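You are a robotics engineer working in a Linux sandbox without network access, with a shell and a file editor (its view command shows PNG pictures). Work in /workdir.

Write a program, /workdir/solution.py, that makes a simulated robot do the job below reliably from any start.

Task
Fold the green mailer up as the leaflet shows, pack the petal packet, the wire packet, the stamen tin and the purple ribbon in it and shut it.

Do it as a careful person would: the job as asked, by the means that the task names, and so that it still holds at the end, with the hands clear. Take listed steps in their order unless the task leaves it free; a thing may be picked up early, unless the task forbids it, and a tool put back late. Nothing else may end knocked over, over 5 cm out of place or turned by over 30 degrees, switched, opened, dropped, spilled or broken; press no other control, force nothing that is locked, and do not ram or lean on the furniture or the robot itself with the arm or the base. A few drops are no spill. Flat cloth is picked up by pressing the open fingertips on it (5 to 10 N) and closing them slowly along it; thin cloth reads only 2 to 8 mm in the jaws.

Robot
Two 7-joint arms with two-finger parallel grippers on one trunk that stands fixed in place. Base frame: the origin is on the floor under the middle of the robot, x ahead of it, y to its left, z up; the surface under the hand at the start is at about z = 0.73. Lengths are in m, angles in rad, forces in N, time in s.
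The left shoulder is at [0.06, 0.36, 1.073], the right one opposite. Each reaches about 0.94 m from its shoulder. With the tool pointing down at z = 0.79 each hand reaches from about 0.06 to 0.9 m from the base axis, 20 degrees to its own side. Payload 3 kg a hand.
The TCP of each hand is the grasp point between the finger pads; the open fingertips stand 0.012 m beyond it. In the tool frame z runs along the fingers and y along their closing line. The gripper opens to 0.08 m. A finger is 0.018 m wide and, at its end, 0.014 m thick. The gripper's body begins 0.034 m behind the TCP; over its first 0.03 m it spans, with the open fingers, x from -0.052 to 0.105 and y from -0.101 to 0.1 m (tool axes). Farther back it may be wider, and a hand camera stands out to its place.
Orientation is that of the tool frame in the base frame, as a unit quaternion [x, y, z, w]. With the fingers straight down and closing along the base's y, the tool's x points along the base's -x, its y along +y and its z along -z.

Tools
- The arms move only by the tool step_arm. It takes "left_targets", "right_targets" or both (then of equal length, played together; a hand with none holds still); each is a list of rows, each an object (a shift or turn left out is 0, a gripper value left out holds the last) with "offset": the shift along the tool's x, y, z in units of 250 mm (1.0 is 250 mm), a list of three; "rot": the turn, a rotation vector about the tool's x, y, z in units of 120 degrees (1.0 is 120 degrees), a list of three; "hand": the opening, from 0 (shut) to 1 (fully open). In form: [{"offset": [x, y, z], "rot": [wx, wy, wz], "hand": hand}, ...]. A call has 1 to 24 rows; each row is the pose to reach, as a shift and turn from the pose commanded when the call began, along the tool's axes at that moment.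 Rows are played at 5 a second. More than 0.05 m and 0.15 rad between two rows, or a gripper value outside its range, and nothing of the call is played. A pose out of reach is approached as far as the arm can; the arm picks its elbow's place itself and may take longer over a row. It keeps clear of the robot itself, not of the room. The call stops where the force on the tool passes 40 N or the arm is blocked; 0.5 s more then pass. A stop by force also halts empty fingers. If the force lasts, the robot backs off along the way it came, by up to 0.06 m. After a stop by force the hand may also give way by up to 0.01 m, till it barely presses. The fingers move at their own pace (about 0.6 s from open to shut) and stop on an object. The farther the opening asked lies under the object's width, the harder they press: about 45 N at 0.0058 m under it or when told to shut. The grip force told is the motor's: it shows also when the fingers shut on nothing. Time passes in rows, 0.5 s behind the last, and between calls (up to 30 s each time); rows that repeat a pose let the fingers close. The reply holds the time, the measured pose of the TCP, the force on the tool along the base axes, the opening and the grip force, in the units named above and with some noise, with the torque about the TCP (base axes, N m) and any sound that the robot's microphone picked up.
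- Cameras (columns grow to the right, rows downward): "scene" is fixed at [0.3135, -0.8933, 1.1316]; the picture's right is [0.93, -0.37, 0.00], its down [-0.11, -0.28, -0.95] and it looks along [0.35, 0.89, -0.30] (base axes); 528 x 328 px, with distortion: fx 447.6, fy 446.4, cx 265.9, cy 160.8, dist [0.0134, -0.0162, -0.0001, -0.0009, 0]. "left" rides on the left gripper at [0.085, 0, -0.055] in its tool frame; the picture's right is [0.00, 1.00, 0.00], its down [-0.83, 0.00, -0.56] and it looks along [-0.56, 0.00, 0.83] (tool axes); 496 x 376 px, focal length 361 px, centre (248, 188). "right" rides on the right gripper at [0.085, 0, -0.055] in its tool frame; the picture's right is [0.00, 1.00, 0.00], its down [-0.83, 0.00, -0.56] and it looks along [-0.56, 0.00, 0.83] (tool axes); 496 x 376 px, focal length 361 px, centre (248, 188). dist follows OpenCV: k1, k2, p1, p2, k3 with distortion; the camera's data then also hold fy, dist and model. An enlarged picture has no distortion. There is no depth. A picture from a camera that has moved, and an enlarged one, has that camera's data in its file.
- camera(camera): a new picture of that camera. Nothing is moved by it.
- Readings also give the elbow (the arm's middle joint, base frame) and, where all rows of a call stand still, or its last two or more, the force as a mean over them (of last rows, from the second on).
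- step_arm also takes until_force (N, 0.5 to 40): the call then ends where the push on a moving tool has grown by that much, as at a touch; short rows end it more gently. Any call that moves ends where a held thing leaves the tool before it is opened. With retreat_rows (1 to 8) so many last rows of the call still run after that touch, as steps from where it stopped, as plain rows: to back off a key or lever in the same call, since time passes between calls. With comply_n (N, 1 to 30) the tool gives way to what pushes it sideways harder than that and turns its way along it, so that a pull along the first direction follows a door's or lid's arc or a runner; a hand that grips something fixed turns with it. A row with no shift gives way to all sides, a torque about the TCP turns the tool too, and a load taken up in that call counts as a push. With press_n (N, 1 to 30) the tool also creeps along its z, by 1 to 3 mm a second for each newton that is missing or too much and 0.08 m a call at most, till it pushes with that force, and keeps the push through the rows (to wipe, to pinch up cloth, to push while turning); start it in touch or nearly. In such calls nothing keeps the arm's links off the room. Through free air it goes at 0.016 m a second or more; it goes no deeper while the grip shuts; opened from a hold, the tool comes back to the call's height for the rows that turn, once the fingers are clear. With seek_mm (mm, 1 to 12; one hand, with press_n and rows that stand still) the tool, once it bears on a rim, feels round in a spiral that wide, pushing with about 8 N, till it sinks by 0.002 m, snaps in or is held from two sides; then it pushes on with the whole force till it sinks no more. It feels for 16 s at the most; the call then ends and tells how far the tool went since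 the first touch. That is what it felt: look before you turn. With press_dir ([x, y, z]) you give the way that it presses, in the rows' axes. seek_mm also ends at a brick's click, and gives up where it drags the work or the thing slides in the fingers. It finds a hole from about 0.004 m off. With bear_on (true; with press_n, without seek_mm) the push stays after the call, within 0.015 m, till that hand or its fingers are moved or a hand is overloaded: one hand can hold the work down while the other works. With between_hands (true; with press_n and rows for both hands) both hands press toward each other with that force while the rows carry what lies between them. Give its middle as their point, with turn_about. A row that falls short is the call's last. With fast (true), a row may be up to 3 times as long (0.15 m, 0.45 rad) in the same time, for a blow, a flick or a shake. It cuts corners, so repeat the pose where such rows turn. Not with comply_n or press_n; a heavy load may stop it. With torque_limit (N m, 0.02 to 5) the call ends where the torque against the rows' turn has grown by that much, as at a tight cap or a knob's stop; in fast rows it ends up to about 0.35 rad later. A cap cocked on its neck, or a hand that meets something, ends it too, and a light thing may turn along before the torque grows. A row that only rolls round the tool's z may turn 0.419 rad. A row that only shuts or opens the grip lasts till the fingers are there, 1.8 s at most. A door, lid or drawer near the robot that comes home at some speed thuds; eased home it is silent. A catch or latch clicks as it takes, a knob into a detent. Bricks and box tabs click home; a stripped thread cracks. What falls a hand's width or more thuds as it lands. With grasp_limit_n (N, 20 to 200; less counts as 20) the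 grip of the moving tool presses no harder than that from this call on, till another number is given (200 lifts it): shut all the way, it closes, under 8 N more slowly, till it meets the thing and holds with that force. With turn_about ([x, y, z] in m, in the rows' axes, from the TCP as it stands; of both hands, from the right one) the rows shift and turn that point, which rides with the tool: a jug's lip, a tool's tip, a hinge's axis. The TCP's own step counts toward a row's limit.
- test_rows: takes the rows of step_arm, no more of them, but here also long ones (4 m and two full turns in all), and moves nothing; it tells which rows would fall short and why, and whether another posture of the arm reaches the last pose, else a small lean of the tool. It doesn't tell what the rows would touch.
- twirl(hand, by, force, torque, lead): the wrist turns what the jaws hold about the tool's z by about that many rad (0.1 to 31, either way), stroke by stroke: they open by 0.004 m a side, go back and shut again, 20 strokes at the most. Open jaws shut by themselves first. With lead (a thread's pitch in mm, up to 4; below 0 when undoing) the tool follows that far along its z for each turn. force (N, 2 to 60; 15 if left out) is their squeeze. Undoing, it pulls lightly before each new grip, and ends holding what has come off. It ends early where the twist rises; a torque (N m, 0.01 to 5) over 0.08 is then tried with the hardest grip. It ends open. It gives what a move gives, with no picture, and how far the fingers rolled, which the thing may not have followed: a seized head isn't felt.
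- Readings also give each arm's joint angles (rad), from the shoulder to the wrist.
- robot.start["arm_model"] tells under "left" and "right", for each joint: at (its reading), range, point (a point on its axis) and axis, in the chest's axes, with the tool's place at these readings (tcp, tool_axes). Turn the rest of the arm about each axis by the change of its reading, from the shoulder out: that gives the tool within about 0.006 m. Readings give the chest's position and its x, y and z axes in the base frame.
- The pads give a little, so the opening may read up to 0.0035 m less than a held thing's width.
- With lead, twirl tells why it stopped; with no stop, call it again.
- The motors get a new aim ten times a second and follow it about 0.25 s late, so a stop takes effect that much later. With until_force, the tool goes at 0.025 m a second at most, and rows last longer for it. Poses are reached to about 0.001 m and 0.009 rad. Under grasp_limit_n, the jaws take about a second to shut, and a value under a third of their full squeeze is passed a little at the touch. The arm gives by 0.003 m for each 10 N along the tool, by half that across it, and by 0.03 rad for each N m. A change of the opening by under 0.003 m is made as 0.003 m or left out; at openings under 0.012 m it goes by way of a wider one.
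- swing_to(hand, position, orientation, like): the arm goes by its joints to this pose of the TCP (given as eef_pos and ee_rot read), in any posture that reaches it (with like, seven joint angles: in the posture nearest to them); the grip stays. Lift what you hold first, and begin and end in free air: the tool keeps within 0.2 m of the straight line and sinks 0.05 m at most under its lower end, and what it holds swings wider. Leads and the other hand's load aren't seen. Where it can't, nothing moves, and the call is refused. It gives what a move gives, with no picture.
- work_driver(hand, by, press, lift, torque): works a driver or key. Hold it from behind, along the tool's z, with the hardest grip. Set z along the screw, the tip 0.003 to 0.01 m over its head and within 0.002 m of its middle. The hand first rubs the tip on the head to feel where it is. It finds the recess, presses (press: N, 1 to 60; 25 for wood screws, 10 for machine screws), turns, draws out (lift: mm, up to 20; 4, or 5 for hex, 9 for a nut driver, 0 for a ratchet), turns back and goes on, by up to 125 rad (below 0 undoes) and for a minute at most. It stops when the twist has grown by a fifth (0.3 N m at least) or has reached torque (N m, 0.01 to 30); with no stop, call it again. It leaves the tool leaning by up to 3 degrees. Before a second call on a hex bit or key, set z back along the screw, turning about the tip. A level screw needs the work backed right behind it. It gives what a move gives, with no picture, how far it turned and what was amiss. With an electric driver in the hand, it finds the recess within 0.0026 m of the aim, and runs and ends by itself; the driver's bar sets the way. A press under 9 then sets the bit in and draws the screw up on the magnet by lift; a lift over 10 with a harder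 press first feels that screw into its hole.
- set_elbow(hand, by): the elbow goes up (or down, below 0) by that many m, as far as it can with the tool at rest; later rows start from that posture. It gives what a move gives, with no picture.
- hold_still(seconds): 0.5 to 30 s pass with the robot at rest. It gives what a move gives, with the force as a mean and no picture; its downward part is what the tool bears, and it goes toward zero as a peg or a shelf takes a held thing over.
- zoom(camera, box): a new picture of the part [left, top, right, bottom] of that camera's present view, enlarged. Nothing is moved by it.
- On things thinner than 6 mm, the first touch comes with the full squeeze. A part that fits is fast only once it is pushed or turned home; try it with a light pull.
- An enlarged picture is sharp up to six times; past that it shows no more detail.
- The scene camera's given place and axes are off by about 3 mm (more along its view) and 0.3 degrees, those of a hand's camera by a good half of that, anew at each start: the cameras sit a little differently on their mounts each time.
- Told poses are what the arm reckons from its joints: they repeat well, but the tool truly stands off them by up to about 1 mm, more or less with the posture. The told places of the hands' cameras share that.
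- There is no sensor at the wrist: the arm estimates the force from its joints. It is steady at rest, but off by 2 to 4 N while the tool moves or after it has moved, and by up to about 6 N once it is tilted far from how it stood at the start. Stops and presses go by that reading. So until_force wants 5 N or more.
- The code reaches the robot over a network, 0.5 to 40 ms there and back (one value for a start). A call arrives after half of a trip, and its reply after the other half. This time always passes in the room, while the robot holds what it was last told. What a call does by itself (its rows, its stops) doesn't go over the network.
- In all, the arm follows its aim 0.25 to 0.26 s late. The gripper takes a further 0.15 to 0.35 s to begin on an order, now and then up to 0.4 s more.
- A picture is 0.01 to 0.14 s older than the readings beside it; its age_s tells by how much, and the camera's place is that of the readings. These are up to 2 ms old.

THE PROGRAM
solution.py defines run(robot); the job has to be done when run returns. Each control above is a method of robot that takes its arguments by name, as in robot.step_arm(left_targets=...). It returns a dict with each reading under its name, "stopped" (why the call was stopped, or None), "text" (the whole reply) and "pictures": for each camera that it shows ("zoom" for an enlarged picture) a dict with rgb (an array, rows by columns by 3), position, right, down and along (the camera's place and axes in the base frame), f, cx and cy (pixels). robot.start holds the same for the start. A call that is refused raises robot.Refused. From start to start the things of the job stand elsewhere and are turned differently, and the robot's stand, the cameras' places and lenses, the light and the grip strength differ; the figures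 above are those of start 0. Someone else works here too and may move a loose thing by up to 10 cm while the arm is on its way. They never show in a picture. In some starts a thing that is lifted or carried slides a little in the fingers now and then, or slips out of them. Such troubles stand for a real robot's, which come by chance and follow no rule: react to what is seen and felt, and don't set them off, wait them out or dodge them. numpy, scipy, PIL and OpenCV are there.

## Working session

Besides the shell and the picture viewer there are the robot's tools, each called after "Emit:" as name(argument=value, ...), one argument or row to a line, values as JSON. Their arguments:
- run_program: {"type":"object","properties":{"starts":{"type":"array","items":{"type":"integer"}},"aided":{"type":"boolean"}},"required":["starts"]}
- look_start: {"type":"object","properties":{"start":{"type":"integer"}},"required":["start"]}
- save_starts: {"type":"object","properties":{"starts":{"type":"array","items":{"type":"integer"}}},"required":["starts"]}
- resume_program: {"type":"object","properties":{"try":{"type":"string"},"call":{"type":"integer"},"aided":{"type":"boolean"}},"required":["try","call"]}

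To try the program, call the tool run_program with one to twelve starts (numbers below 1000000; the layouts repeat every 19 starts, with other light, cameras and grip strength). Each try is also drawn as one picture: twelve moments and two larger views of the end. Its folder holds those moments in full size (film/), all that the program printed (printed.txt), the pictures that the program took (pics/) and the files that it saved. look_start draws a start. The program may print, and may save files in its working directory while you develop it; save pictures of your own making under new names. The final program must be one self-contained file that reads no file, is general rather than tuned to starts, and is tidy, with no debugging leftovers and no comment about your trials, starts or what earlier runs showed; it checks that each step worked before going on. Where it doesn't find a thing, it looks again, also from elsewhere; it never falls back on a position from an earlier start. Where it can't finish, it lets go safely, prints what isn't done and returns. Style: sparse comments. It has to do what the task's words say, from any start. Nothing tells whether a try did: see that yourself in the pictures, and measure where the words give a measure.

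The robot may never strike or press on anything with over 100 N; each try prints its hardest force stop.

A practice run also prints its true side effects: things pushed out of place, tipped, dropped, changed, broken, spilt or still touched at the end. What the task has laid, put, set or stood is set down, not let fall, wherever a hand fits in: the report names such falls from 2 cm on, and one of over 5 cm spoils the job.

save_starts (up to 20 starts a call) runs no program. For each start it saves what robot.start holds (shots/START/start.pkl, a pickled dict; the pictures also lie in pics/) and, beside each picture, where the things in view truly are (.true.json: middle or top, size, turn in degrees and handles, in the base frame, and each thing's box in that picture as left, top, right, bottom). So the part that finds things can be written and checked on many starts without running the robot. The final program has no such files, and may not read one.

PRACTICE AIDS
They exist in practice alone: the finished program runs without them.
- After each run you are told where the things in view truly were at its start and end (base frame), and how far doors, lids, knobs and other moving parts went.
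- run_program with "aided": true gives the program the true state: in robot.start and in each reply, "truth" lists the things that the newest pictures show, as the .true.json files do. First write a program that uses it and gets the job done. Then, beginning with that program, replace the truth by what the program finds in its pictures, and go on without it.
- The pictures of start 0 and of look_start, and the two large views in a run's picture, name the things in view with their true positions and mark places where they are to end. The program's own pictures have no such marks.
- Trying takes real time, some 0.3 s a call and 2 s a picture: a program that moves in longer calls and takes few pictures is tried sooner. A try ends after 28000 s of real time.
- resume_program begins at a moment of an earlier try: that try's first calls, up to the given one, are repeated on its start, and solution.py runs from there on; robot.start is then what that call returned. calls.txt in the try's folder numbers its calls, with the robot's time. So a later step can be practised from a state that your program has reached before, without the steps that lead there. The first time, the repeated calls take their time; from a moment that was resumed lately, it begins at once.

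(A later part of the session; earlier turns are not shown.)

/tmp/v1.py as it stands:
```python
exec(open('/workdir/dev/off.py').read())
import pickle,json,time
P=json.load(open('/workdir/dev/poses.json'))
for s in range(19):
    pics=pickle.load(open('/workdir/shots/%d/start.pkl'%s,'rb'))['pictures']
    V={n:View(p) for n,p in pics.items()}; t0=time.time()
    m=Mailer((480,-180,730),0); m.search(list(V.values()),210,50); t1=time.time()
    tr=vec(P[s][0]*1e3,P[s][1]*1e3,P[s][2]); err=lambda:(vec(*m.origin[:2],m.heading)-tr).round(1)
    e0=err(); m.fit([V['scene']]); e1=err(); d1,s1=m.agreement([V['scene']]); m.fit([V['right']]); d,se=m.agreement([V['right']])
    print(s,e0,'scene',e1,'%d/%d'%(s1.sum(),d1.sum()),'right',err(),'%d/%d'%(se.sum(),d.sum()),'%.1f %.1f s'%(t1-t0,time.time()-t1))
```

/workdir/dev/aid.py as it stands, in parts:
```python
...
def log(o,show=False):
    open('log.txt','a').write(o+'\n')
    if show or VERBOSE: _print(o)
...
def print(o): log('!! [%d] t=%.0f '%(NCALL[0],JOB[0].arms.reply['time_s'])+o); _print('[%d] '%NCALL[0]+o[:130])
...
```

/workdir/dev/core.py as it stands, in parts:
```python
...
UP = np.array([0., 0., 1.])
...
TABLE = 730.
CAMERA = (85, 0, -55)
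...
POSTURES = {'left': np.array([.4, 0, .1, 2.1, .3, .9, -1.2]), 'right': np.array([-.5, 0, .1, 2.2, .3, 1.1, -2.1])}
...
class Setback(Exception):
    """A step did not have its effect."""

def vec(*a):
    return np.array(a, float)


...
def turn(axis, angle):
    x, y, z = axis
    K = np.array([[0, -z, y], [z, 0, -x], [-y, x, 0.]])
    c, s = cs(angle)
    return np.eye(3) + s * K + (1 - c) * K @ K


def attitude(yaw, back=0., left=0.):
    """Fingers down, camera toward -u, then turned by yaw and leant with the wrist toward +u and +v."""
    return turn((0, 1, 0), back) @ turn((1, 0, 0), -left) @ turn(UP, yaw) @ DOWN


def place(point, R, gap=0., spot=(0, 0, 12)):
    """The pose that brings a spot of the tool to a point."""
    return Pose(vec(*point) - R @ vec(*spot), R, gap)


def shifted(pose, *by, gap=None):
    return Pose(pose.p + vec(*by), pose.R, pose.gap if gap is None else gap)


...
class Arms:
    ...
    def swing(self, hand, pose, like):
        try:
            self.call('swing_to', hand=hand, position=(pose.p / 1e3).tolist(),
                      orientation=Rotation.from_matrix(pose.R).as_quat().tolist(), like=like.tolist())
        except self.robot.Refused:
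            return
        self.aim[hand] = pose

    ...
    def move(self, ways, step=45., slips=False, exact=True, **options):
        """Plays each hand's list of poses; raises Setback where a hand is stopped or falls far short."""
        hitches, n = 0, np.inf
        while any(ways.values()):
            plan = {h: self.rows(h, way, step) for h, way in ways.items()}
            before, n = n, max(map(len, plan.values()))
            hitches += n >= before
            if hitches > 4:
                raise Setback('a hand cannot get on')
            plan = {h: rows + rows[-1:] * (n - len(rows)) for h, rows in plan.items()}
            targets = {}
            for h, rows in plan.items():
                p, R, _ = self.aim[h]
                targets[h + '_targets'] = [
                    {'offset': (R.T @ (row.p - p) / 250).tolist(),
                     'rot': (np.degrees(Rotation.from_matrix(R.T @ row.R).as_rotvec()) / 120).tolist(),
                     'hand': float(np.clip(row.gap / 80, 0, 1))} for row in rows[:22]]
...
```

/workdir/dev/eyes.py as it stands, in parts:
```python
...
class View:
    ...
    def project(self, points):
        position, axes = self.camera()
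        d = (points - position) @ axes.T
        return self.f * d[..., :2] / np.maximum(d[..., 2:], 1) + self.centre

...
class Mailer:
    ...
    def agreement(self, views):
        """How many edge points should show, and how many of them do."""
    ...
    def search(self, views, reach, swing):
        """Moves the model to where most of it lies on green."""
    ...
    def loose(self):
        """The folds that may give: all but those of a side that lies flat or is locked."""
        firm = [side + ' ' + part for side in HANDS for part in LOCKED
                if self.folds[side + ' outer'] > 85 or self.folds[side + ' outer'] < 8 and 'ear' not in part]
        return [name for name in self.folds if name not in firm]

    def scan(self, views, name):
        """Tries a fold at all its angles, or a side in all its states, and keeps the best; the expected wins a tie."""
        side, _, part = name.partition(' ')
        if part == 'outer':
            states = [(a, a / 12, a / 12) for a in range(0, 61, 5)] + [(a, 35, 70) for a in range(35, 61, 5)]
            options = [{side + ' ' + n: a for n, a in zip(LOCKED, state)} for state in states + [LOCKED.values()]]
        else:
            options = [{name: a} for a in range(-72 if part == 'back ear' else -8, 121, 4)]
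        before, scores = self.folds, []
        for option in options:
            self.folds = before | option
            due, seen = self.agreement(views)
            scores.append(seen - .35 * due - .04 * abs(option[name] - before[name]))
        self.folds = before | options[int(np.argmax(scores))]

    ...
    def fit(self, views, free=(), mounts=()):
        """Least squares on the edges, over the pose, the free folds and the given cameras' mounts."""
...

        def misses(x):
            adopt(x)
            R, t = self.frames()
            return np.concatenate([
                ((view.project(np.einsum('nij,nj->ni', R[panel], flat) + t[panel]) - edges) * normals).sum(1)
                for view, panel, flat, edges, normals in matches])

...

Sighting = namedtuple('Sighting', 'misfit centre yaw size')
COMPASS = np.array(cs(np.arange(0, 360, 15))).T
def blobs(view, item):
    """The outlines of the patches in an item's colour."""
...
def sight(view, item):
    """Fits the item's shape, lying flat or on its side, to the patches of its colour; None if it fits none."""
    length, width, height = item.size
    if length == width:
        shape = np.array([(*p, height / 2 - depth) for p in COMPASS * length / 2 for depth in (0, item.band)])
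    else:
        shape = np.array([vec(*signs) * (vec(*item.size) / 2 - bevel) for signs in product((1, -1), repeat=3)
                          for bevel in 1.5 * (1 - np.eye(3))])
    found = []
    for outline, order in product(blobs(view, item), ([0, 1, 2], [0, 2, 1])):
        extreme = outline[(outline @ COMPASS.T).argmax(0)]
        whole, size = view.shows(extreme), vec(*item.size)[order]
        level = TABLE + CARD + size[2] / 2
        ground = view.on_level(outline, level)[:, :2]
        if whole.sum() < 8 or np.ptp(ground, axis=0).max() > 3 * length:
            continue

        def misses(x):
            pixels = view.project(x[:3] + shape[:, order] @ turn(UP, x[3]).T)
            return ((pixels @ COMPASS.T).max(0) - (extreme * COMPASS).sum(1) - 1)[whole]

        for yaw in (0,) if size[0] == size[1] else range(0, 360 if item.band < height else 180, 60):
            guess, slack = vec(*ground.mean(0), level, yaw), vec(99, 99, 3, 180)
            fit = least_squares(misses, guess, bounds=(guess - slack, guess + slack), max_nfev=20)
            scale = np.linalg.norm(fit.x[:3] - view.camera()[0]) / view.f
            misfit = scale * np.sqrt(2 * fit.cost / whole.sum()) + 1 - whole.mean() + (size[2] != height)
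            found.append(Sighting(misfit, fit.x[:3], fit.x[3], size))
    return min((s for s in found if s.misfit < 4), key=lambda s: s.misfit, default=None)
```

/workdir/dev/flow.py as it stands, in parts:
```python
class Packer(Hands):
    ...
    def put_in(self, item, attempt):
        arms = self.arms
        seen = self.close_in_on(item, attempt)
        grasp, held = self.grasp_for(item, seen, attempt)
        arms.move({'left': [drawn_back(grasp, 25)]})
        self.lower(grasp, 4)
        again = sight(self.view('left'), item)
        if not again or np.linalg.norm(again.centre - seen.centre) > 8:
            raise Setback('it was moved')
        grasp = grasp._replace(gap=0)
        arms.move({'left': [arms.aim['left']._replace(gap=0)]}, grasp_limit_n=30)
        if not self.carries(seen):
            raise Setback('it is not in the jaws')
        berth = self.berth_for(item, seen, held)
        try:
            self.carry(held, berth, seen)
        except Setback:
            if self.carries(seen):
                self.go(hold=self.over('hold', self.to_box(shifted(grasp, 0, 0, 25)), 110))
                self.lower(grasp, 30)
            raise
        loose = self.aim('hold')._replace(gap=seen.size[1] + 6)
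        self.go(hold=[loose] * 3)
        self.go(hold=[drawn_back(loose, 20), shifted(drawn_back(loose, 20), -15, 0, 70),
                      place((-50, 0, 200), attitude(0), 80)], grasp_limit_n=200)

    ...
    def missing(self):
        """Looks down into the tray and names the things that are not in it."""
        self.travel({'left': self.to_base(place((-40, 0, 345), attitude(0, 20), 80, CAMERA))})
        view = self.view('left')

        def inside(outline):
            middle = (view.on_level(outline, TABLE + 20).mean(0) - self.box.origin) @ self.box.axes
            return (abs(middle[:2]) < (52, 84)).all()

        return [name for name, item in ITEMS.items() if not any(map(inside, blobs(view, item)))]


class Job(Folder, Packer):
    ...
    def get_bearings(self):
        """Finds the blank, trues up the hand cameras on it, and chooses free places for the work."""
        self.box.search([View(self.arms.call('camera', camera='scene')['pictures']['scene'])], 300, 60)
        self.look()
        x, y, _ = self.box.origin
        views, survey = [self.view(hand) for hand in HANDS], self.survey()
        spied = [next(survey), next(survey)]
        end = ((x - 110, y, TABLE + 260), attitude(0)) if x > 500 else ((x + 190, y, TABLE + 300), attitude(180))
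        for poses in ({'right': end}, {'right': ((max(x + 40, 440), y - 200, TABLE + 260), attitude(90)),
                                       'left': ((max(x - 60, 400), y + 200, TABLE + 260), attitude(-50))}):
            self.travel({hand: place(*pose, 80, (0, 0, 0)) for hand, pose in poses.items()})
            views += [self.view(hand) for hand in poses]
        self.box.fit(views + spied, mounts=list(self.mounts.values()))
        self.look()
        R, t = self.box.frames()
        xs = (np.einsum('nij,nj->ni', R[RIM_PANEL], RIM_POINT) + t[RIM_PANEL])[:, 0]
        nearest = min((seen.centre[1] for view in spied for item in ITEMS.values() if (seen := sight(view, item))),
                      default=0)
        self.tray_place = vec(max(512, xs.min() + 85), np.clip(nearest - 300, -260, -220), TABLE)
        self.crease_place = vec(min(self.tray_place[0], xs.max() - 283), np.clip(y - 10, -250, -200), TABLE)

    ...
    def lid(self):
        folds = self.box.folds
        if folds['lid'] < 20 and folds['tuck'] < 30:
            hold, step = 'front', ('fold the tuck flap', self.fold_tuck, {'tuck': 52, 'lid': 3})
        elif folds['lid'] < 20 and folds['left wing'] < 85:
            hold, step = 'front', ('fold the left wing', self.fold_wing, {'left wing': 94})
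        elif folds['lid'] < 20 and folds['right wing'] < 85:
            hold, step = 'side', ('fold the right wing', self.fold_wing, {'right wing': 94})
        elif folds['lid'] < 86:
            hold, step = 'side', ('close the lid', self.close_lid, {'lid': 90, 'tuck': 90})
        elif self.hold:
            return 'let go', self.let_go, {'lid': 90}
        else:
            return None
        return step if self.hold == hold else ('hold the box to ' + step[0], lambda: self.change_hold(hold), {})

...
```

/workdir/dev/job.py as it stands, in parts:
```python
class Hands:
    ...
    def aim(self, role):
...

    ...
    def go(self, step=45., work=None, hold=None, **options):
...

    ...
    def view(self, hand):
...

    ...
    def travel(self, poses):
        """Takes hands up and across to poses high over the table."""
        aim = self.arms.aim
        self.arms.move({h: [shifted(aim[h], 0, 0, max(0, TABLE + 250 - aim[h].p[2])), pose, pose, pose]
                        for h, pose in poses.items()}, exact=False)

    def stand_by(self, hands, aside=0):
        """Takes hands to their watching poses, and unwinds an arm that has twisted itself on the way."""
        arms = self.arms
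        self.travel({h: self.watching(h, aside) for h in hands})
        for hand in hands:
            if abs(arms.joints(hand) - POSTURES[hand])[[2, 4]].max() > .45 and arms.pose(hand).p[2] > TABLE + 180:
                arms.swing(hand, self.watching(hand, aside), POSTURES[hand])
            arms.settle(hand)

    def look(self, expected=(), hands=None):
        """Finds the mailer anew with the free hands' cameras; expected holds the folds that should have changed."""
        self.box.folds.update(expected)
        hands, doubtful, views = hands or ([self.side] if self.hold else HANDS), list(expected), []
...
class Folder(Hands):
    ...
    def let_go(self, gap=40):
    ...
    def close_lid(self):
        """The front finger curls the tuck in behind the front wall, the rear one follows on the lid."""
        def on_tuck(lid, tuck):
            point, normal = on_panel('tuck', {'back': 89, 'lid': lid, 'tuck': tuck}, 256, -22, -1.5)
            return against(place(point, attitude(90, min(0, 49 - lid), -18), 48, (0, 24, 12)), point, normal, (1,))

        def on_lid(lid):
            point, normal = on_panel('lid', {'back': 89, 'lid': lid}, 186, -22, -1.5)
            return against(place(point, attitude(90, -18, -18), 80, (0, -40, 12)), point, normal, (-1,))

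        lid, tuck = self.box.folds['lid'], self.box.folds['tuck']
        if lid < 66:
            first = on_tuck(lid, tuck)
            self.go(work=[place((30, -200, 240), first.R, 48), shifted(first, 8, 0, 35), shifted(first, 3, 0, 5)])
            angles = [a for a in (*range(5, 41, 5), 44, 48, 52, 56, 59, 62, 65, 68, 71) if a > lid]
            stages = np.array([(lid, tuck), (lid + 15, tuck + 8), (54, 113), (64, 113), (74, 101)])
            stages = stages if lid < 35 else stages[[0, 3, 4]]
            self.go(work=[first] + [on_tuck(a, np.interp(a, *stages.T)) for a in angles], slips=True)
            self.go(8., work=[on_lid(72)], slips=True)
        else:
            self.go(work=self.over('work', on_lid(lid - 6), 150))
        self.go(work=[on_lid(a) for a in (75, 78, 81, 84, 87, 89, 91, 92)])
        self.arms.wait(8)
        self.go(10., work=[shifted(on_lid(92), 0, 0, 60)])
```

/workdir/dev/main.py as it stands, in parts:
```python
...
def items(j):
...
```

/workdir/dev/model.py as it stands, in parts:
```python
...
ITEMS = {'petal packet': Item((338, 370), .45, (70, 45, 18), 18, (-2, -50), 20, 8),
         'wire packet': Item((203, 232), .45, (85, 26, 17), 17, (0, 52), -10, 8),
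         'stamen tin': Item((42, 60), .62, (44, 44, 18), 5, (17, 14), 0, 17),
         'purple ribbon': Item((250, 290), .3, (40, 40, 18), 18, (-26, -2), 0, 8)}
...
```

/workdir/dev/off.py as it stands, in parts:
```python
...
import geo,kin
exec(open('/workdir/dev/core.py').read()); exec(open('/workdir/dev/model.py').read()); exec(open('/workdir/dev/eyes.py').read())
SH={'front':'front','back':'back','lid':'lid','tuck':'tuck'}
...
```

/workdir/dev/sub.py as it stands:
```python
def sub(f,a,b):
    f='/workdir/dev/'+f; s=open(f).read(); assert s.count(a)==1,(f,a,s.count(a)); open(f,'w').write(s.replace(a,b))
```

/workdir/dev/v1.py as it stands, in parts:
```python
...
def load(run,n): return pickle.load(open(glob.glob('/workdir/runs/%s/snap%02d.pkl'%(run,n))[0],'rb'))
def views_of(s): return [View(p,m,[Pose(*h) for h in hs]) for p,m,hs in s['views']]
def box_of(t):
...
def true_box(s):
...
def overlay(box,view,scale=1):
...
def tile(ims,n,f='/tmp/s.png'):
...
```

```bash
cd /workdir; cat > /tmp/a.py <<'E'
exec(open('/workdir/dev/v1.py').read())
ims=[]
for r,n in (('080_start23',28),('080_start23',29),('080_start25',30),('080_start25',34),('080_start25',37),('080_start25',38)):
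    s=load(r,n); v=views_of(s)[0]; im=overlay(None,v); im[v.clear==0]//=2; ims.append(im)
tile(ims,3)
E
python3 /tmp/a.py
```

```text
(no output)
```

View /tmp/s.png

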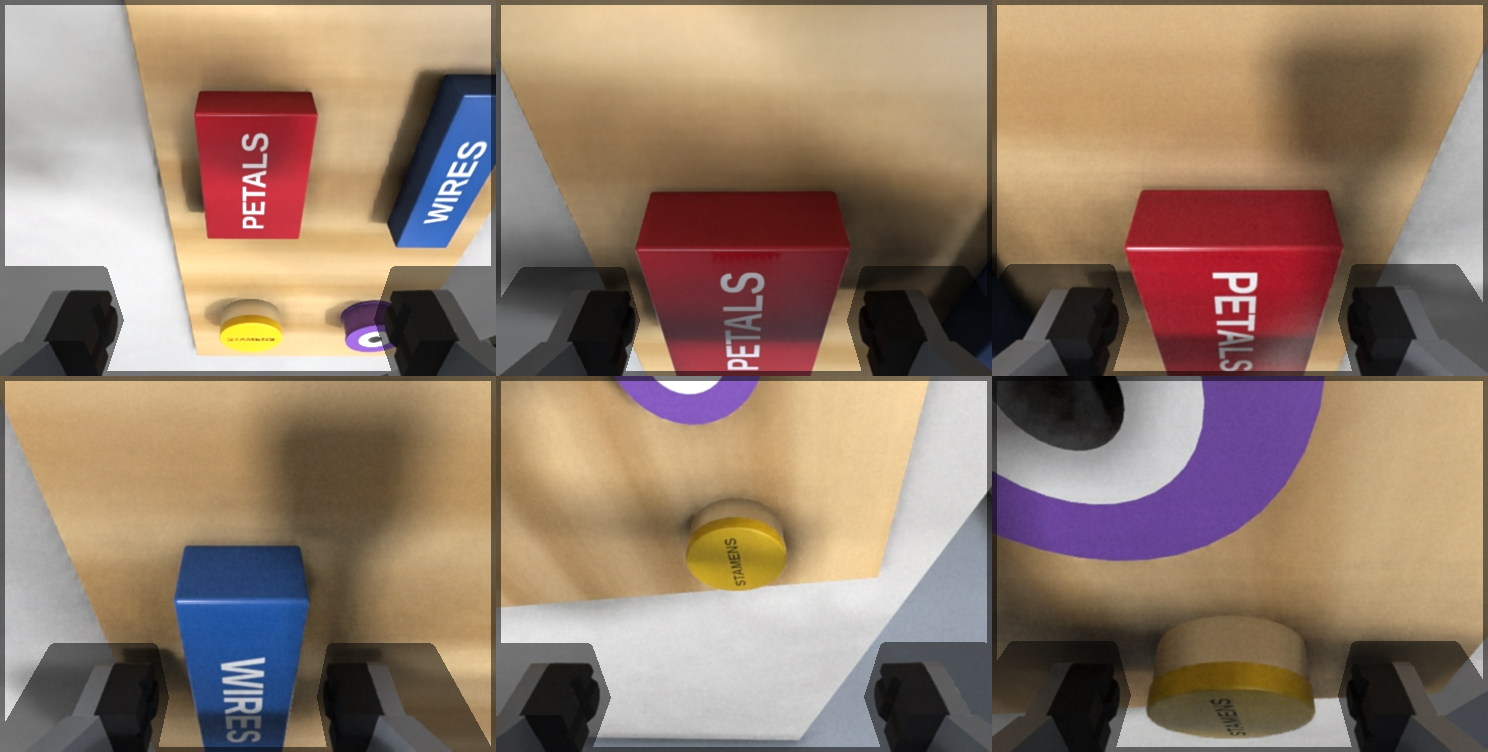

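```bash
cd /workdir; python3 - <<'E'
exec(open('/workdir/dev/sub.py').read())
sub('eyes.py',"'misfit centre yaw size'","'misfit centre yaw size corners'")
sub('eyes.py','''        def misses(x):
            pixels = view.project(x[:3] + shape[:, order] @ turn(UP, x[3]).T)
            return ((pixels @ COMPASS.T).max(0) - (extreme * COMPASS).sum(1) - 1)[whole]
''','''        def corners(x):
            return x[:3] + shape[:, order] @ turn(UP, x[3]).T

        def misses(x):
            return ((view.project(corners(x)) @ COMPASS.T).max(0) - (extreme * COMPASS).sum(1) - 1)[whole]
''')
sub('eyes.py',"fit.x[3], size))","fit.x[3], size, corners(fit.x)))")
s=open('/workdir/dev/eyes.py').read().rstrip('\n')+'''


def lies_as_seen(view, item, seen):
    """Whether an item between the fingers has its near end where it was sighted."""
    near = COMPASS[COMPASS[:, 1] < -.6].T
    due = (view.project(seen.corners) @ near).max(0)
    return any(abs((outline @ near).max(0) - due).max() < 28 for outline in blobs(view, item))
'''
open('/workdir/dev/eyes.py','w').write(s)
sub('flow.py','''        again = sight(self.view('left'), item)
        if not again or np.linalg.norm(again.centre - seen.centre) > 8:
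''','''        if not lies_as_seen(self.view('left'), item, seen):
''')
sub('flow.py',"place((-40, 0, 345), attitude(0, 20), 80, CAMERA)","place((-110, 20, 300), attitude(0), 80, CAMERA)")
E
cat > /tmp/a.py <<'E'
exec(open('/workdir/dev/v1.py').read())
for d in sorted(glob.glob('/workdir/runs/080_*')):
    r=d.split('/')[-1]; last=None; out=[]
    for f in sorted(glob.glob(d+'/snap*.pkl'),key=lambda f:int(f.split('snap')[1][:-4])):
        s=pickle.load(open(f,'rb'))
        if s['tag']=='look': continue
        v=views_of(s)[0]; item=ITEMS[s['tag']]; z=s['views'][0][2][0][0][2]
        if z<775:
            seen=sight(views_of(last)[0],item); near=COMPASS[COMPASS[:,1]<-.6].T; due=(v.project(seen.corners)@near).max(0)
            out.append(s['tag'][:2]+'%d'%min([abs((o@near).max(0)-due).max() for o in blobs(v,item)]+[999]))
        last=s
    print(r,' '.join(out))
E
python3 /tmp/a.py
```

```text
080_start20 pe2 wi3 st2 pu3
080_start23 pe1 pe1 pe1 pe2 wi2 wi1 wi4 wi4 st15 st20 st19 st3 pu2 pe2 pe1 pe1 pe2 wi2 wi2 wi2 wi3
080_start25 pe0 wi2 st17 st13 st5 st8 pu237 pu2 st33 st27 st6 st1
080_start27 pe2 pe1 pe2 pe3 wi2 wi2 wi2 wi2 st16 st6 st17 st3 pu2 pe2 pe2 pe2 pe1 wi1 wi1 wi1 wi2
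080_start30 pe3
080_start35 pe1 wi1 st15 st9 pu1
```

```bash
cd /workdir; dev/ev 080_start20 'MISSING|^!!|^==|LOOK|SIGHT' 170 | tail -42; sed -n '/SIGHT 2[0-9] petal/,$p' runs/080_start20/log.txt | grep -E "^    >" | cut -c1-170
```

```text
[212] LOOK 26 133/147 (512,-223,0.4) lo=90 err(0.4,-1.6,0.2) 
== [212] t=420 None
[218] LOOK 27 376/403 (512,-221,0.4)  err(0.5,0.6,0.1) 
[220] SIGHT 28 petal packet [523.0, 218.0, 745.0] yaw 117 m0.5 h18 err[1.3, 0.4, -0.0]
[222] SIGHT 29 petal packet [522.0, 217.0, 745.0] yaw 118 m1.0 h18 err[-0.2, -0.8, -0.0]
[225] SIGHT 30 petal packet [522.0, 219.0, 745.0] yaw 120 m1.3 h18 err[0.3, 0.8, -0.0]
[230] LOOK 31 189/203 (512,-219,0.3)  err(0.6,2.5,-0.0) 
[236] MISSING ['wp', 'st', 'pr'] pp[-2, -47, 12] t0 y-180
[238] SIGHT 32 wire packet [603.0, 259.0, 739.0] yaw 117 m0.8 h17 err[5.6, 1.7, -5.5]
[240] SIGHT 33 wire packet [597.0, 256.0, 744.0] yaw -62 m0.6 h17 err[0.4, -0.5, 0.5]
[243] SIGHT 34 wire packet [597.0, 257.0, 744.0] yaw 118 m0.7 h17 err[-0.5, 0.1, 0.5]
[248] LOOK 35 186/205 (512,-219,0.4)  err(0.8,2.4,0.1) 
[254] MISSING ['st', 'pr'] pp[-2, -47, 12] t0 y-180  wp[0, 53, 11] t0 y-179
[256] SIGHT 36 stamen tin [587.0, 94.0, 745.0] yaw -1 m0.5 h18 err[1.6, 0.3, -0.0]
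[258] SIGHT 37 stamen tin [586.0, 94.0, 745.0] yaw -5 m0.3 h18 err[1.4, -0.4, -0.0]
[261] SIGHT 38 stamen tin [592.0, 90.0, 741.0] yaw -4 m1.6 h18 err[6.9, -3.6, -3.7]
[266] LOOK 39 188/204 (512,-218,0.2)  err(0.9,2.4,-0.1) 
[272] MISSING ['pr'] pp[-2, -47, 12] t0 y-180  wp[0, 53, 11] t0 y-179  st[16, 16, 12] t0 y53
[274] SIGHT 40 purple ribbon [666.0, 132.0, 742.0] yaw 8 m0.6 h18 err[4.7, -1.1, -3.1]
[276] SIGHT 41 purple ribbon [663.0, 133.0, 745.0] yaw 1 m0.4 h18 err[1.7, -0.2, -0.0]
[279] SIGHT 42 purple ribbon [664.0, 132.0, 745.0] yaw -2 m0.7 h18 err[2.5, -1.1, -0.0]
[284] LOOK 43 190/204 (512,-218,0.3)  err(0.4,2.5,-0.0) 
[290] MISSING [] pp[-2, -47, 12] t0 y-180  wp[0, 53, 11] t0 y-179  st[16, 16, 12] t0 y53  pr[-28, 0, 12] t0 y-132
[293] LOOK 44 377/402 (512,-220,0.3)  err(0.3,0.6,-0.0) 
== [293] t=540 hold the box to fold the tuck flap
[297] LOOK 45 123/130 (513,-221,0.7)  err(0.8,-1.5,0.1) 
== [297] t=546 fold the tuck flap
[304] LOOK 46 99/105 (511,-221,0.1) lid=4 tuck=52 err(-0.1,-1.2,-0.2) 
== [304] t=564 fold the left wing
[312] LOOK 47 112/117 (512,-221,0.4) lw=91 err(0.4,-1.2,-0.0) 
== [312] t=594 hold the box to fold the right wing
[317] LOOK 48 374/400 (512,-220,0.4)  err(0.7,0.6,0.1) 
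== [317] t=600 hold the box to fold the right wing
[324] LOOK 49 85/89 (512,-218,0.3)  err(0.6,2.1,-0.0) lt:88/94 li:92/86
== [324] t=612 fold the right wing
[332] LOOK 50 98/102 (512,-218,0.2) rw=100 err(0.6,2.6,0.1) lt:88/94 li:92/86
== [332] t=642 close the lid
[340] LOOK 51 117/120 (512,-219,0.3) lid=119 tuck=87 err(0.8,2.2,0.0) lid:119/89 lt:88/94 li:92/86
== [340] t=666 let go
[346] LOOK 52 307/316 (512,-220,0.3) lid=104 err(0.6,0.6,-0.0) lt:88/93 li:92/86
== [346] t=675 None
!! [346] t=675 The mailer is folded, packed and shut.
```

```bash
cd /workdir; cat > /tmp/a.py <<'E'
exec(open('/workdir/dev/v1.py').read())
ims=[]
for n in (51,52):
    s=load('080_start20',n); v=views_of(s); b=box_of(s['got']); b.folds['tuck']=90
    for a in (60,70,76,80,84,87,90,94,100,110,120):
        b.folds['lid']=a; d,k=b.agreement(v); print(a,d,k,round(k-.35*d),end=' | ')
    print(); b.folds['lid']=90
    ims+=[overlay(b,x,2)[60:560,200:800] for x in v]
tile(ims,3)
E
python3 /tmp/a.py; dev/ev 080_start[23]5 'LOOK' 150 | grep -E "lid=|===" 
```

```text
60 108 74 36 | 70 107 72 35 | 76 110 105 66 | 80 90 85 54 | 84 114 110 70 | 87 117 111 70 | 90 117 108 67 | 94 92 89 57 | 100 117 114 73 | 110 117 114 73 | 120 120 116 74 | 
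60 300 165 60 | 70 305 171 64 | 76 264 219 127 | 80 260 226 135 | 84 272 243 148 | 87 338 306 188 | 90 312 298 189 | 94 258 249 159 | 100 316 307 196 | 110 315 307 197 | 120 326 308 194 | 
=== 080_start25
[431] LOOK 78 100/105 (509,-217,0.2) lid=4 tuck=53 err(-1.2,1.4,-0.2) li:92/97
[469] LOOK 83 115/118 (509,-218,0.2) lid=119 tuck=89 err(-0.5,1.3,0.3) lid:119/90 lt:88/95 li:92/86
[475] LOOK 84 310/319 (509,-217,0.2) lid=119 err(-0.5,1.4,0.2) lt:88/93 li:92/86 rw:100/94
=== 080_start35
[363] LOOK 50 96/110 (506,-227,-0.6) lid=6 tuck=24 err(-0.9,-0.0,-0.3) li:92/96
[370] LOOK 51 109/115 (506,-227,-0.5) lid=3 tuck=57 err(-0.8,-0.1,-0.3) li:92/96
[406] LOOK 56 113/115 (506,-227,-0.6) lid=117 tuck=89 err(-0.4,1.0,-0.1) lid:117/89 lw:98/94 lt:88/95 li:92/86
[412] LOOK 57 308/318 (506,-227,-0.6) lid=121 err(-0.2,0.2,0.1) lw:100/94 lt:88/94 li:92/86 rw:101/95
```

View /tmp/s.png

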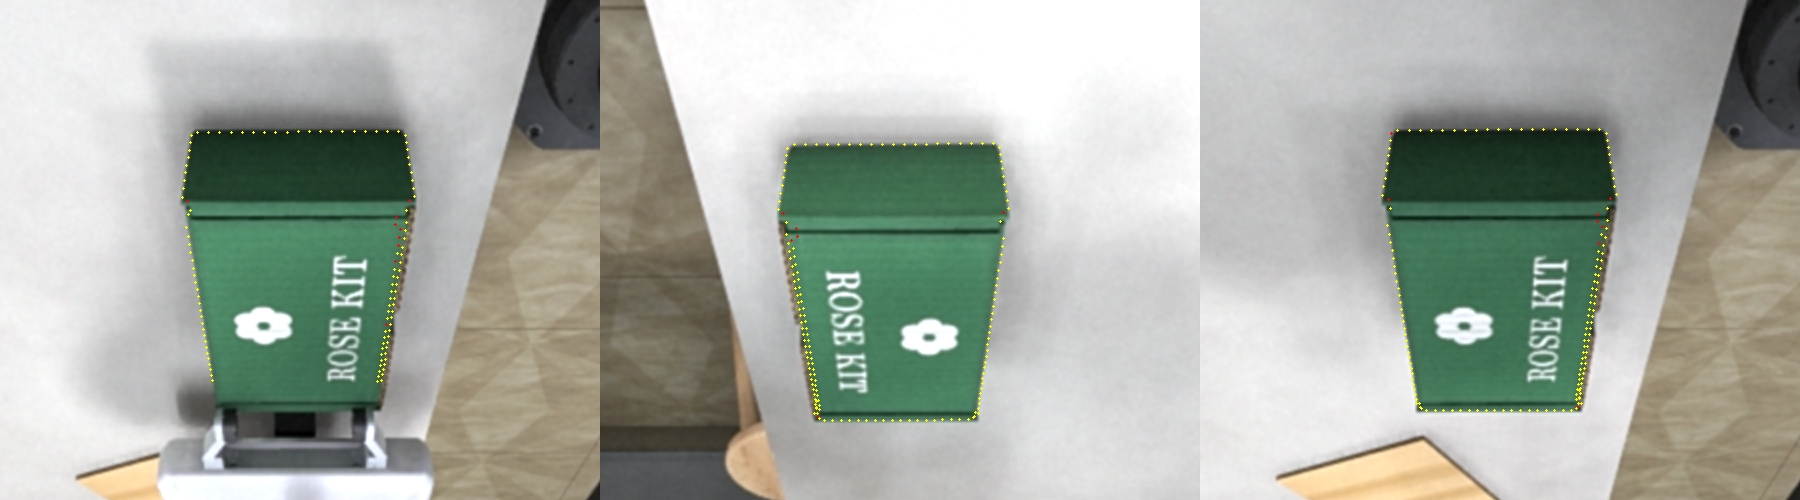

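```bash
cd /workdir; python3 - <<'E'
exec(open('/workdir/dev/sub.py').read())
sub('eyes.py',"< 28 for","< 40 for")
sub('eyes.py',"range(-72 if part == 'back ear' else -8, 121, 4)]","range(-70 if part == 'back ear' else -6, 91 if name == 'lid' else 121, 4)]")
sub('job.py','''        self.go(10., work=[shifted(on_lid(92), 0, 0, 60)])
''','''        self.go(10., work=[shifted(on_lid(92), 0, 0, 60)])
        self.let_go()
''')
sub('flow.py','''        elif self.hold:
            return 'let go', self.let_go, {'lid': 90}
''','')
sub('core.py','''def vec(*a):''','''class Stuck(Setback):
    """An arm cannot follow its way."""


def vec(*a):''')
sub('core.py',"raise Setback('a hand cannot get on')","raise Stuck('an arm cannot follow its way')")
sub('job.py','''        aim = self.arms.aim
        self.arms.move({h: [shifted(aim[h], 0, 0, max(0, TABLE + 250 - aim[h].p[2])), pose, pose, pose]
                        for h, pose in poses.items()}, exact=False)
''','''        arms = self.arms
        try:
            arms.move({h: [shifted(arms.aim[h], 0, 0, max(0, TABLE + 250 - arms.aim[h].p[2])), pose, pose, pose]
                       for h, pose in poses.items()}, exact=False)
        except Stuck:
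            if min(arms.pose(hand).p[2] for hand in poses) < TABLE + 160:
                raise
            for hand, pose in poses.items():
                arms.swing(hand, pose, POSTURES[hand])
''')
E
cat > /tmp/a.py <<'E'
exec(open('/workdir/dev/v1.py').read())
for n in range(1,28):
    s=load('080_start20',n)
    if s['tag']=='look': print(n,{k[:2]:(np.array(t['centre'][:2])*1e3).round().tolist() for k,t in s['things'].items() if t['live']},np.round(s['pose'][0]),round(s['pose'][1]),round(s['folds'].get('front',0)),round(s['folds'].get('back',0)))
E
python3 /tmp/a.py; dev/ev 080_start20 '^==|LOOK' 60 | head -24
```

```text
1 {'pe': [514.0, 221.0], 'wi': [592.0, 255.0], 'st': [571.0, 93.0], 'pu': [649.0, 127.0]} [ 545. -167.] 19 0 0
2 {'pe': [514.0, 221.0], 'wi': [592.0, 255.0], 'st': [571.0, 93.0], 'pu': [649.0, 127.0]} [ 545. -167.] 19 0 0
11 {'pe': [514.0, 221.0], 'wi': [592.0, 255.0], 'st': [571.0, 93.0], 'pu': [649.0, 127.0]} [ 547. -166.] 18 10 0
12 {'pe': [514.0, 221.0], 'wi': [592.0, 255.0], 'st': [571.0, 93.0], 'pu': [649.0, 127.0]} [ 552. -164.] 18 23 0
13 {'pe': [514.0, 221.0], 'wi': [592.0, 255.0], 'st': [571.0, 93.0], 'pu': [649.0, 127.0]} [ 553. -163.] 19 74 0
14 {'pe': [518.0, 219.0], 'wi': [595.0, 256.0], 'st': [579.0, 93.0], 'pu': [656.0, 130.0]} [ 515. -200.] 0 31 52
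15 {'pe': [521.0, 218.0], 'wi': [596.0, 257.0], 'st': [584.0, 94.0], 'pu': [660.0, 132.0]} [ 517. -200.] -2 82 52
16 {'pe': [521.0, 218.0], 'wi': [596.0, 257.0], 'st': [584.0, 94.0], 'pu': [660.0, 132.0]} [ 515. -199.] -2 70 97
17 {'pe': [522.0, 218.0], 'wi': [597.0, 257.0], 'st': [585.0, 94.0], 'pu': [661.0, 133.0]} [ 512. -223.] 0 88 91
18 {'pe': [522.0, 218.0], 'wi': [597.0, 257.0], 'st': [585.0, 94.0], 'pu': [661.0, 133.0]} [ 512. -223.] 0 88 91
19 {'pe': [522.0, 218.0], 'wi': [597.0, 257.0], 'st': [585.0, 94.0], 'pu': [661.0, 133.0]} [ 513. -223.] 0 88 86
20 {'pe': [522.0, 218.0], 'wi': [597.0, 257.0], 'st': [585.0, 94.0], 'pu': [661.0, 133.0]} [ 512. -223.] 0 88 86
21 {'pe': [522.0, 218.0], 'wi': [597.0, 257.0], 'st': [585.0, 94.0], 'pu': [661.0, 133.0]} [ 512. -221.] 0 88 88
22 {'pe': [522.0, 218.0], 'wi': [597.0, 257.0], 'st': [585.0, 94.0], 'pu': [661.0, 133.0]} [ 512. -221.] 0 88 88
23 {'pe': [522.0, 218.0], 'wi': [597.0, 257.0], 'st': [585.0, 94.0], 'pu': [661.0, 133.0]} [ 512. -221.] 0 88 88
24 {'pe': [522.0, 218.0], 'wi': [597.0, 257.0], 'st': [585.0, 94.0], 'pu': [661.0, 133.0]} [ 512. -221.] 0 88 90
25 {'pe': [522.0, 218.0], 'wi': [597.0, 257.0], 'st': [585.0, 94.0], 'pu': [661.0, 133.0]} [ 512. -221.] 0 88 90
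26 {'pe': [522.0, 218.0], 'wi': [597.0, 257.0], 'st': [585.0, 94.0], 'pu': [661.0, 133.0]} [ 512. -221.] 0 89 90
27 {'pe': [522.0, 218.0], 'wi': [597.0, 257.0], 'st': [585.0, 94.0], 'pu': [661.0, 133.0]} [ 512. -221.] 0 89 90
=== 080_start20
[4] LOOK 01 505/516 (546,-169,18.6)  err(0.2,-1.3,0.1) 
[18] LOOK 02 504/517 (546,-167,18.6)  err(0.7,0.4,0.0) 
== [18] t=20 lift the front wall
[35] LOOK 11 502/515 (548,-166,18.5) front=10 err(0.4,0.1,0.
== [35] t=48 lift the front wall
[50] LOOK 12 503/516 (552,-163,18.2) front=23 err(0.3,0.7,0.
== [50] t=73 fold the front wall
[65] LOOK 13 496/511 (553,-163,18.8) front=74 err(0.6,0.3,0.
== [65] t=103 crease the back wall
[85] LOOK 14 432/451 (515,-199,-0.1) front=28 back=52 err(0.
== [85] t=149 fold the front wall
[99] LOOK 15 432/453 (518,-200,-1.5) front=82 err(1.1,0.5,0.
== [99] t=177 fold the back wall
[121] LOOK 16 308/331 (516,-198,-1.9) front=70 back=99 lbe=-
== [121] t=224 None
== [121] t=224 hold the tray
[127] LOOK 17 LOST
[129] LOOK 18 272/294 (513,-222,-0.2) front=88 back=92 lid=-
== [129] t=240 fold the right back ear
[137] LOOK 19 186/197 (513,-221,0.0) back=85 lw=-0 rbe=88 er
== [137] t=264 fold the right front ear
[143] LOOK 20 191/207 (513,-221,0.1) rfe=86 err(0.2,1.6,0.0)
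== [143] t=283 lock the right side
```

View /workdir/runs/080_start20/film.png

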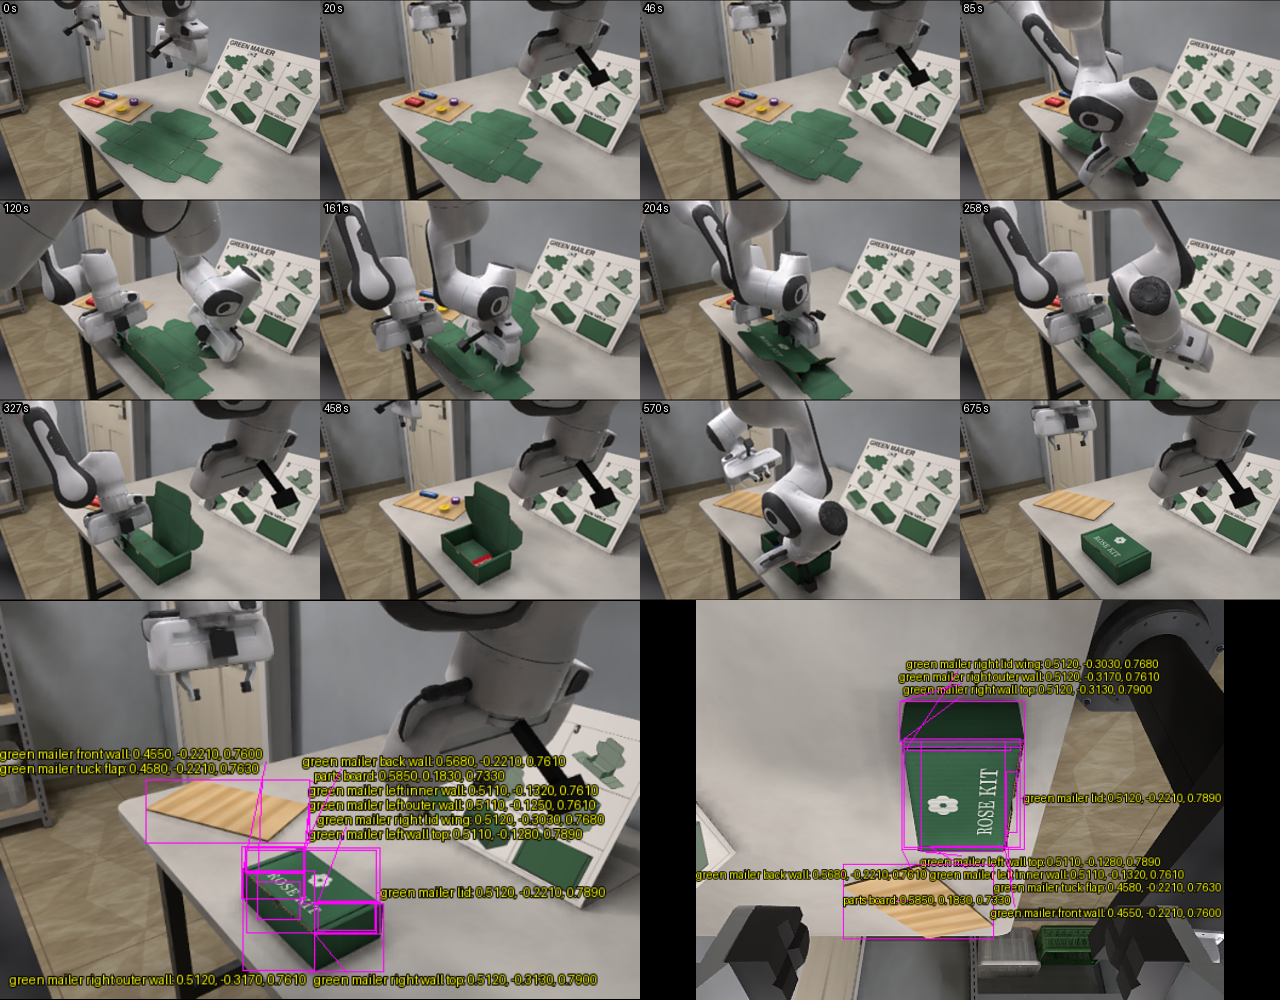

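```bash
cd /workdir; python3 - <<'E'
exec(open('/workdir/dev/sub.py').read())
sub('flow.py',"np.clip(nearest - 300, -260, -220)","np.clip(nearest - 315, -260, -220)")
sub('flow.py',"np.clip(y - 10, -250, -200), TABLE)","np.clip(min(y - 10, nearest - 315), -250, -200), TABLE)")
E
cat > dev/warn <<'E'
#!/usr/bin/env python3
# warn RUNGLOB: steps with times, and anything odd
import sys,glob,re
for d in sorted(glob.glob('/workdir/runs/%s*'%sys.argv[1])):
    L=open(d+'/log.txt').read().split('\n')[:3000]; out=[]; steps=[]
    for i,l in enumerate(L):
        nxt=next((m[1] for x in L[i:i+9] if (m:=re.match(r'\[\d+\]   (\w+)',x))),'')
        if l.startswith('=='):
            w=l.split()[3:]; steps.append(''.join(x[0] for x in w if x!='the'))
        if 'LOST' in l: out.append(l.split(' ')[0]+'LOST')
        if l.startswith('!!'): out.append(l[3:90])
        if l.startswith('    >') and 'click' not in l and not('held thing' in l and nxt=='seat_tabs'):
            m=re.search(r'> (\d+) (\w+) hand out.*: (.*?); short by ([\d.]+) m and ([\d.]+)',l)
            out.append('%s:%s %s %s %d'%(m[1],nxt,m[2][0],m[3][:22],float(m[4])*1e3) if m else nxt+l[5:75])
        if (m:=re.search(r'LOOK \d+ (\d+)/(\d+).*err\((\S+),(\S+),(\S+)\)(.*)',l)):
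            bad=[x for x in m[6].split() if abs(eval(x.split(':')[1].replace('/','-')))>9]
            if max(abs(float(m[3])),abs(float(m[4])))>2.9 or abs(float(m[5]))>1 or bad or int(m[1])<.82*int(m[2]): out.append(l.split(' ')[0]+'look %s/%s (%s,%s,%s)'%m.groups()[:5]+' '.join(bad))
    print('=== '+d.split('/')[-1],' '.join(steps)); print('   '+' | '.join(dict.fromkeys(o for o in out if 'was moved' not in o or len(sys.argv)<3))[:1100])
E
chmod +x dev/warn; dev/warn 080 x
```

```text
=== 080_start20 lfw lfw ffw cbw ffw fbw N ht frbe frfe lrs N ht flbe flfe lls N hbtftf ftf flw hbtfrw hbtfrw frw cl lg N
   [127]LOST | [340]look 117/120 (0.8,2.2,0.0)lid:119/89 | [346] t=675 The mailer is folded, packed and shut.
=== 080_start23 lfw lfw ffw cbw ffw fbw N ht frbe frfe lrs N ht flbe flfe lls N
   [535] t=898 Stopped (could not pack the petal packet and the wire packet). Not done: pa
=== 080_start25 lfw lfw lfw ffw cbw ffw fbw N ht frbe frfe lrs N ht flbe flfe lls N hbtftf ftf flw hbtfrw hbtfrw frw cl lg N
   [5]look 495/512 (-1.6,3.7,0.2) | pinch_up_front 46 stopped in row 4 (left hand): the force on the tool passed its lim | [46] t=64 trying to lift the front wall: a hand was stopped: stopped in row 4 (left han | [469]look 115/118 (-0.5,1.3,0.3)lid:119/90 | [475] t=867 The mailer is folded, packed and shut.
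=== 080_start27 lfw lfw ffw cbw ffw fbw N ht frbe frfe lrs N ht flbe flfe lls N
   [178]look 147/181 (-0.8,2.2,0.3) | [526] t=853 Stopped (could not pack the petal packet and the wire packet). Not done: pa
=== 080_start30 lfw lfw ffw cbw ffw fbw N ht frbe frfe lrs N ht flbe flfe lls N
   pinch_up_front 28 stopped in row 5 (right hand): the force on the tool passed its li | [28] t=34 trying to lift the front wall: a hand was stopped: stopped in row 5 (right ha | 235: l the arm is stretched 5 | 238: l joint 4 at its end (1  23 | 239: l joint 4 at its end (1  32 | 240: l joint 4 at its end (1  32 | 241: l joint 4 at its end (1  32 | 242: l joint 4 at its end (1  31 | 243: l joint 4 at its end (1  30 | [243] t=454 trying to pack the wire packet: a hand cannot get on | 244: l joint 4 at its end (1  18 | 245: l joint 4 at its end (1  18 | 246: l joint 4 at its end (1  18 | 247: l joint 4 at its end (1  18 | 248: l joint 4 at its end (1  17 | 249: l joint 4 at its end (1  17 | [249] t=459 Stopped (a hand cannot get on). Not done: packing, shutting the lid.
=== 080_start35 lfw ffw cbw ffw fbw N ht frbe frfe lrs lrs N ht flbe flfe lls N hbtftf ftf ftf flw hbtfrw hbtfrw frw cl lg N
   [105]LOST | 269:close_in_on l the arm is stretched 5 | 270:close_in_on l the arm is stretched 5 | 271:close_in_on l the arm is stretched 3 | 289:close_in_on l the arm is stretched 5 | 305:close_in_on l the arm is stretched 5 | 306:close_in_on l the arm is stretched 5 | 307:close_in_on l the arm is stretched 5 | 325:close_in_on l the arm is stretched 5 | 326:close_in_on l the arm is stretched 4 | 327:close_in_on l the arm is stretched 4 | 345: l the arm is stretched 5 | 346: l the arm is stretched 5 | 347:grip_front l the arm is stretched 5 | [406]look 113/115 (-0.4,1.0,-0.1)lid:117/89 | [412] t=785 The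 mailer is folded, packed and shut.
```

```bash
cd /workdir; dev/ev 080_start35 '^==|LOOK|heard' 150 | sed -n '12,30p'; sed -n '/== \[3[45][0-9]\].*hold the box to fold the tuck/,/fold the left wing/p' runs/080_start35/log.txt | grep -v twisted | cut -c1-170; sed -n '/^\[26[5-9]\]/,/^\[273\]/p' runs/080_start35/log.txt | head -14| cut -c1-170
```

```text
== [83] t=156 fold the back wall
[105] LOOK 15 LOST
[108] LOOK 16 780/841 (514,-200,-1.9) front=67 back=98 lbe=-39 rbe=-39 err(-1.3,0.4,0.1) 
== [108] t=210 None
== [108] t=210 hold the tray
[114] LOOK 17 145/160 (512,-227,-0.2) front=89 back=94 err(-0.3,-0.4,-0.1) 
== [114] t=226 fold the right back ear
[122] LOOK 18 172/200 (512,-228,-0.0) back=88 rbe=88 err(-1.0,-1.6,0.0) 
== [122] t=248 fold the right front ear
[128] LOOK 19 181/211 (512,-228,0.1) rfe=86 err(-1.1,-1.3,0.1) 
== [128] t=267 lock the right side
    > 151 heard: click, click
[159] LOOK 20 124/148 (510,-229,0.1) ro=56 rt=32 ri=67 err(-1.2,-2.1,0.2) 
== [159] t=322 lock the right side
[202] LOOK 21 133/151 (508,-227,-0.4) ro=90 err(-0.9,0.6,-0.0) 
== [202] t=389 None
[207] LOOK 22 415/476 (508,-226,-0.4)  err(-0.9,0.7,0.1) 
== [207] t=393 hold the tray
[212] LOOK 23 148/168 (508,-226,0.1) front=89 err(0.7,0.6,0.2) 
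== [352] t=639 hold the box to fold the tuck flap
[353]   grip_front t=642 R[-2,0,0] off(0.5,-0.1,0.0) 
[354]   grip_front t=643 R[-2,-1,0]w3.0/21N off(0.2,-0.1,-0.1) 
    q l[0.6,0.0,-0.0,2.2,0.3,0.8,-1.2]e(0.6,-0.3,0.1|0.30)
[356] LOOK 49 116/128 (507,-227,-0.1)  err(0.2,-0.1,0.2) li:92/96
== [356] t=644 fold the tuck flap
[357]   fold_tuck t=647 L[1,1,1]w0.0/15N R[-2,1,1]w3.0/21N off(-0.2,0.0,-0.3) front=89
[358]   fold_tuck t=649 L[3,2,-1]w0.0/15N R[-3,0,1]w3.0/22N off(-0.7,-0.0,-0.2) tilt1 back=91 lid=9
[359]   fold_tuck t=651 L[0,0,4]e(-0.2,0.1,3.4|0.2)w0.0/15N R[-1,-1,0]w3.0/21N off(0.5,0.1,-0.3) lid=14 tuck=88
[361]   fold_tuck t=659 R[-2,0,-1]w3.0/21N off(-0.3,-0.0,-0.2) lid=4 tuck=51
    q l[0.6,0.0,-0.0,2.2,0.3,0.8,-1.2]e(0.5,0.0,0.4|0.20)
[363] LOOK 50 96/110 (506,-227,-0.6) lid=6 tuck=24 err(-0.9,-0.0,-0.3) li:92/96
== [363] t=662 fold the tuck flap
[364]   fold_tuck t=664 L[0,-1,-1]w0.0/16N R[-2,1,0]w3.0/21N off(0.8,-0.3,0.3) 
[365]   fold_tuck t=666 L[1,-1,0]w0.0/16N R[-3,0,0]w3.0/22N off(0.6,0.0,0.4) 
[366]   fold_tuck t=668 L[4,1,4]w0.0/16N R[-2,1,0]w3.0/21N off(1.0,-0.3,0.2) lid=8 tuck=96
[368]   fold_tuck t=677 R[-3,0,1]w3.0/21N off(0.9,-0.0,0.4) lid=1 tuck=56
    q l[0.7,0.0,-0.1,2.2,0.3,0.8,-1.2]e(0.3,0.5,0.1|0.08)
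[370] LOOK 51 109/115 (506,-227,-0.5) lid=3 tuck=57 err(-0.8,-0.1,-0.3) li:92/96
== [370] t=679 fold the left wing
[265]   carry t=511 L[1,0,0]w44.2/21N off(0.7,0.3,-0.1) 
[266]   lower t=514 L[4,0,0]w44.2/22N off(0.7,0.3,-0.0) 
[267]   put_in t=515 L[4,0,0] off(0.7,0.3,-0.0) 
[268]   put_in t=517 L[0,-1,-2] off(0.7,0.4,0.1) 
    > 269 left hand out of reach, approached as far as the arm can: row 4 (row 4: the arm is stretched; short by 0.005 m and 0.017 rad)
    > 270 left hand out of reach, approached as far as the arm can: row 1 (row 1: the arm is stretched; short by 0.005 m and 0.017 rad)
    > 271 left hand out of reach, approached as far as the arm can: row 1 (row 1: the arm is stretched; short by 0.003 m and 0.017 rad)
    q l[0.9,1.2,-0.3,0.4,0.5,1.8,0.8]e(0.0,-0.2,-0.0|0.00)
[272] MISSING ['wp', 'st', 'pr'] pp[2, -52, 12] t0 y0
    q l[1.0,-0.2,-0.7,2.3,-0.2,1.0,0.4]e(-2.1,0.4,0.1|0.43)
[274] SIGHT 32 wire packet [761.0, 73.0, 739.0] yaw 94 m0.9 h17 err[5.6, -2.0, -5.5]
[275]   close_in_on t=529 L[1,-1,0] off(0.9,0.4,-0.1) 
[276] SIGHT 33 wire packet [756.0, 76.0, 744.0] yaw 93 m0.2 h17 err[0.6, 0.8, -0.1]
[277]   put_in t=530 L[1,-1,0]e(1.4,-0.7,0.9|0.4) off(0.9,0.4,-0.1) 
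```

```bash
cd /workdir; cat > /tmp/a.py <<'E'
exec(open('/workdir/dev/v1.py').read())
ims=[]
for r,n in (('080_start20',17),('080_start35',15),('080_start35',16)):
    s=load(r,n); v=views_of(s); p=box_of(s['prior']); t=true_box(s); print(s['got'] is None,s['doubtful'],{k:(round(p.folds[k]),round(a)) for k,a in t.folds.items() if abs(a-p.folds[k])>4})
    t.fit(v); print(t.agreement(v)); p.fit(v); p.fit(v,p.loose()); print(p.agreement(v))
    if s['got'] is None: ims+=[overlay(p,v[0],2)[100:700,150:850]]
tile(ims,2)
E
python3 /tmp/a.py
```

```text
True ['front'] {'back': (99, 91)}
(172, np.int64(155))
(166, np.int64(85))
True ['back', 'front', 'left back ear', 'right back ear'] {}
(332, np.int64(313))
(416, np.int64(319))
False ['back', 'front', 'left back ear', 'right back ear', 'lid', 'tuck', 'left front ear', 'left wing', 'right front ear', 'right wing'] {}
(848, np.int64(774))
(841, np.int64(779))
```

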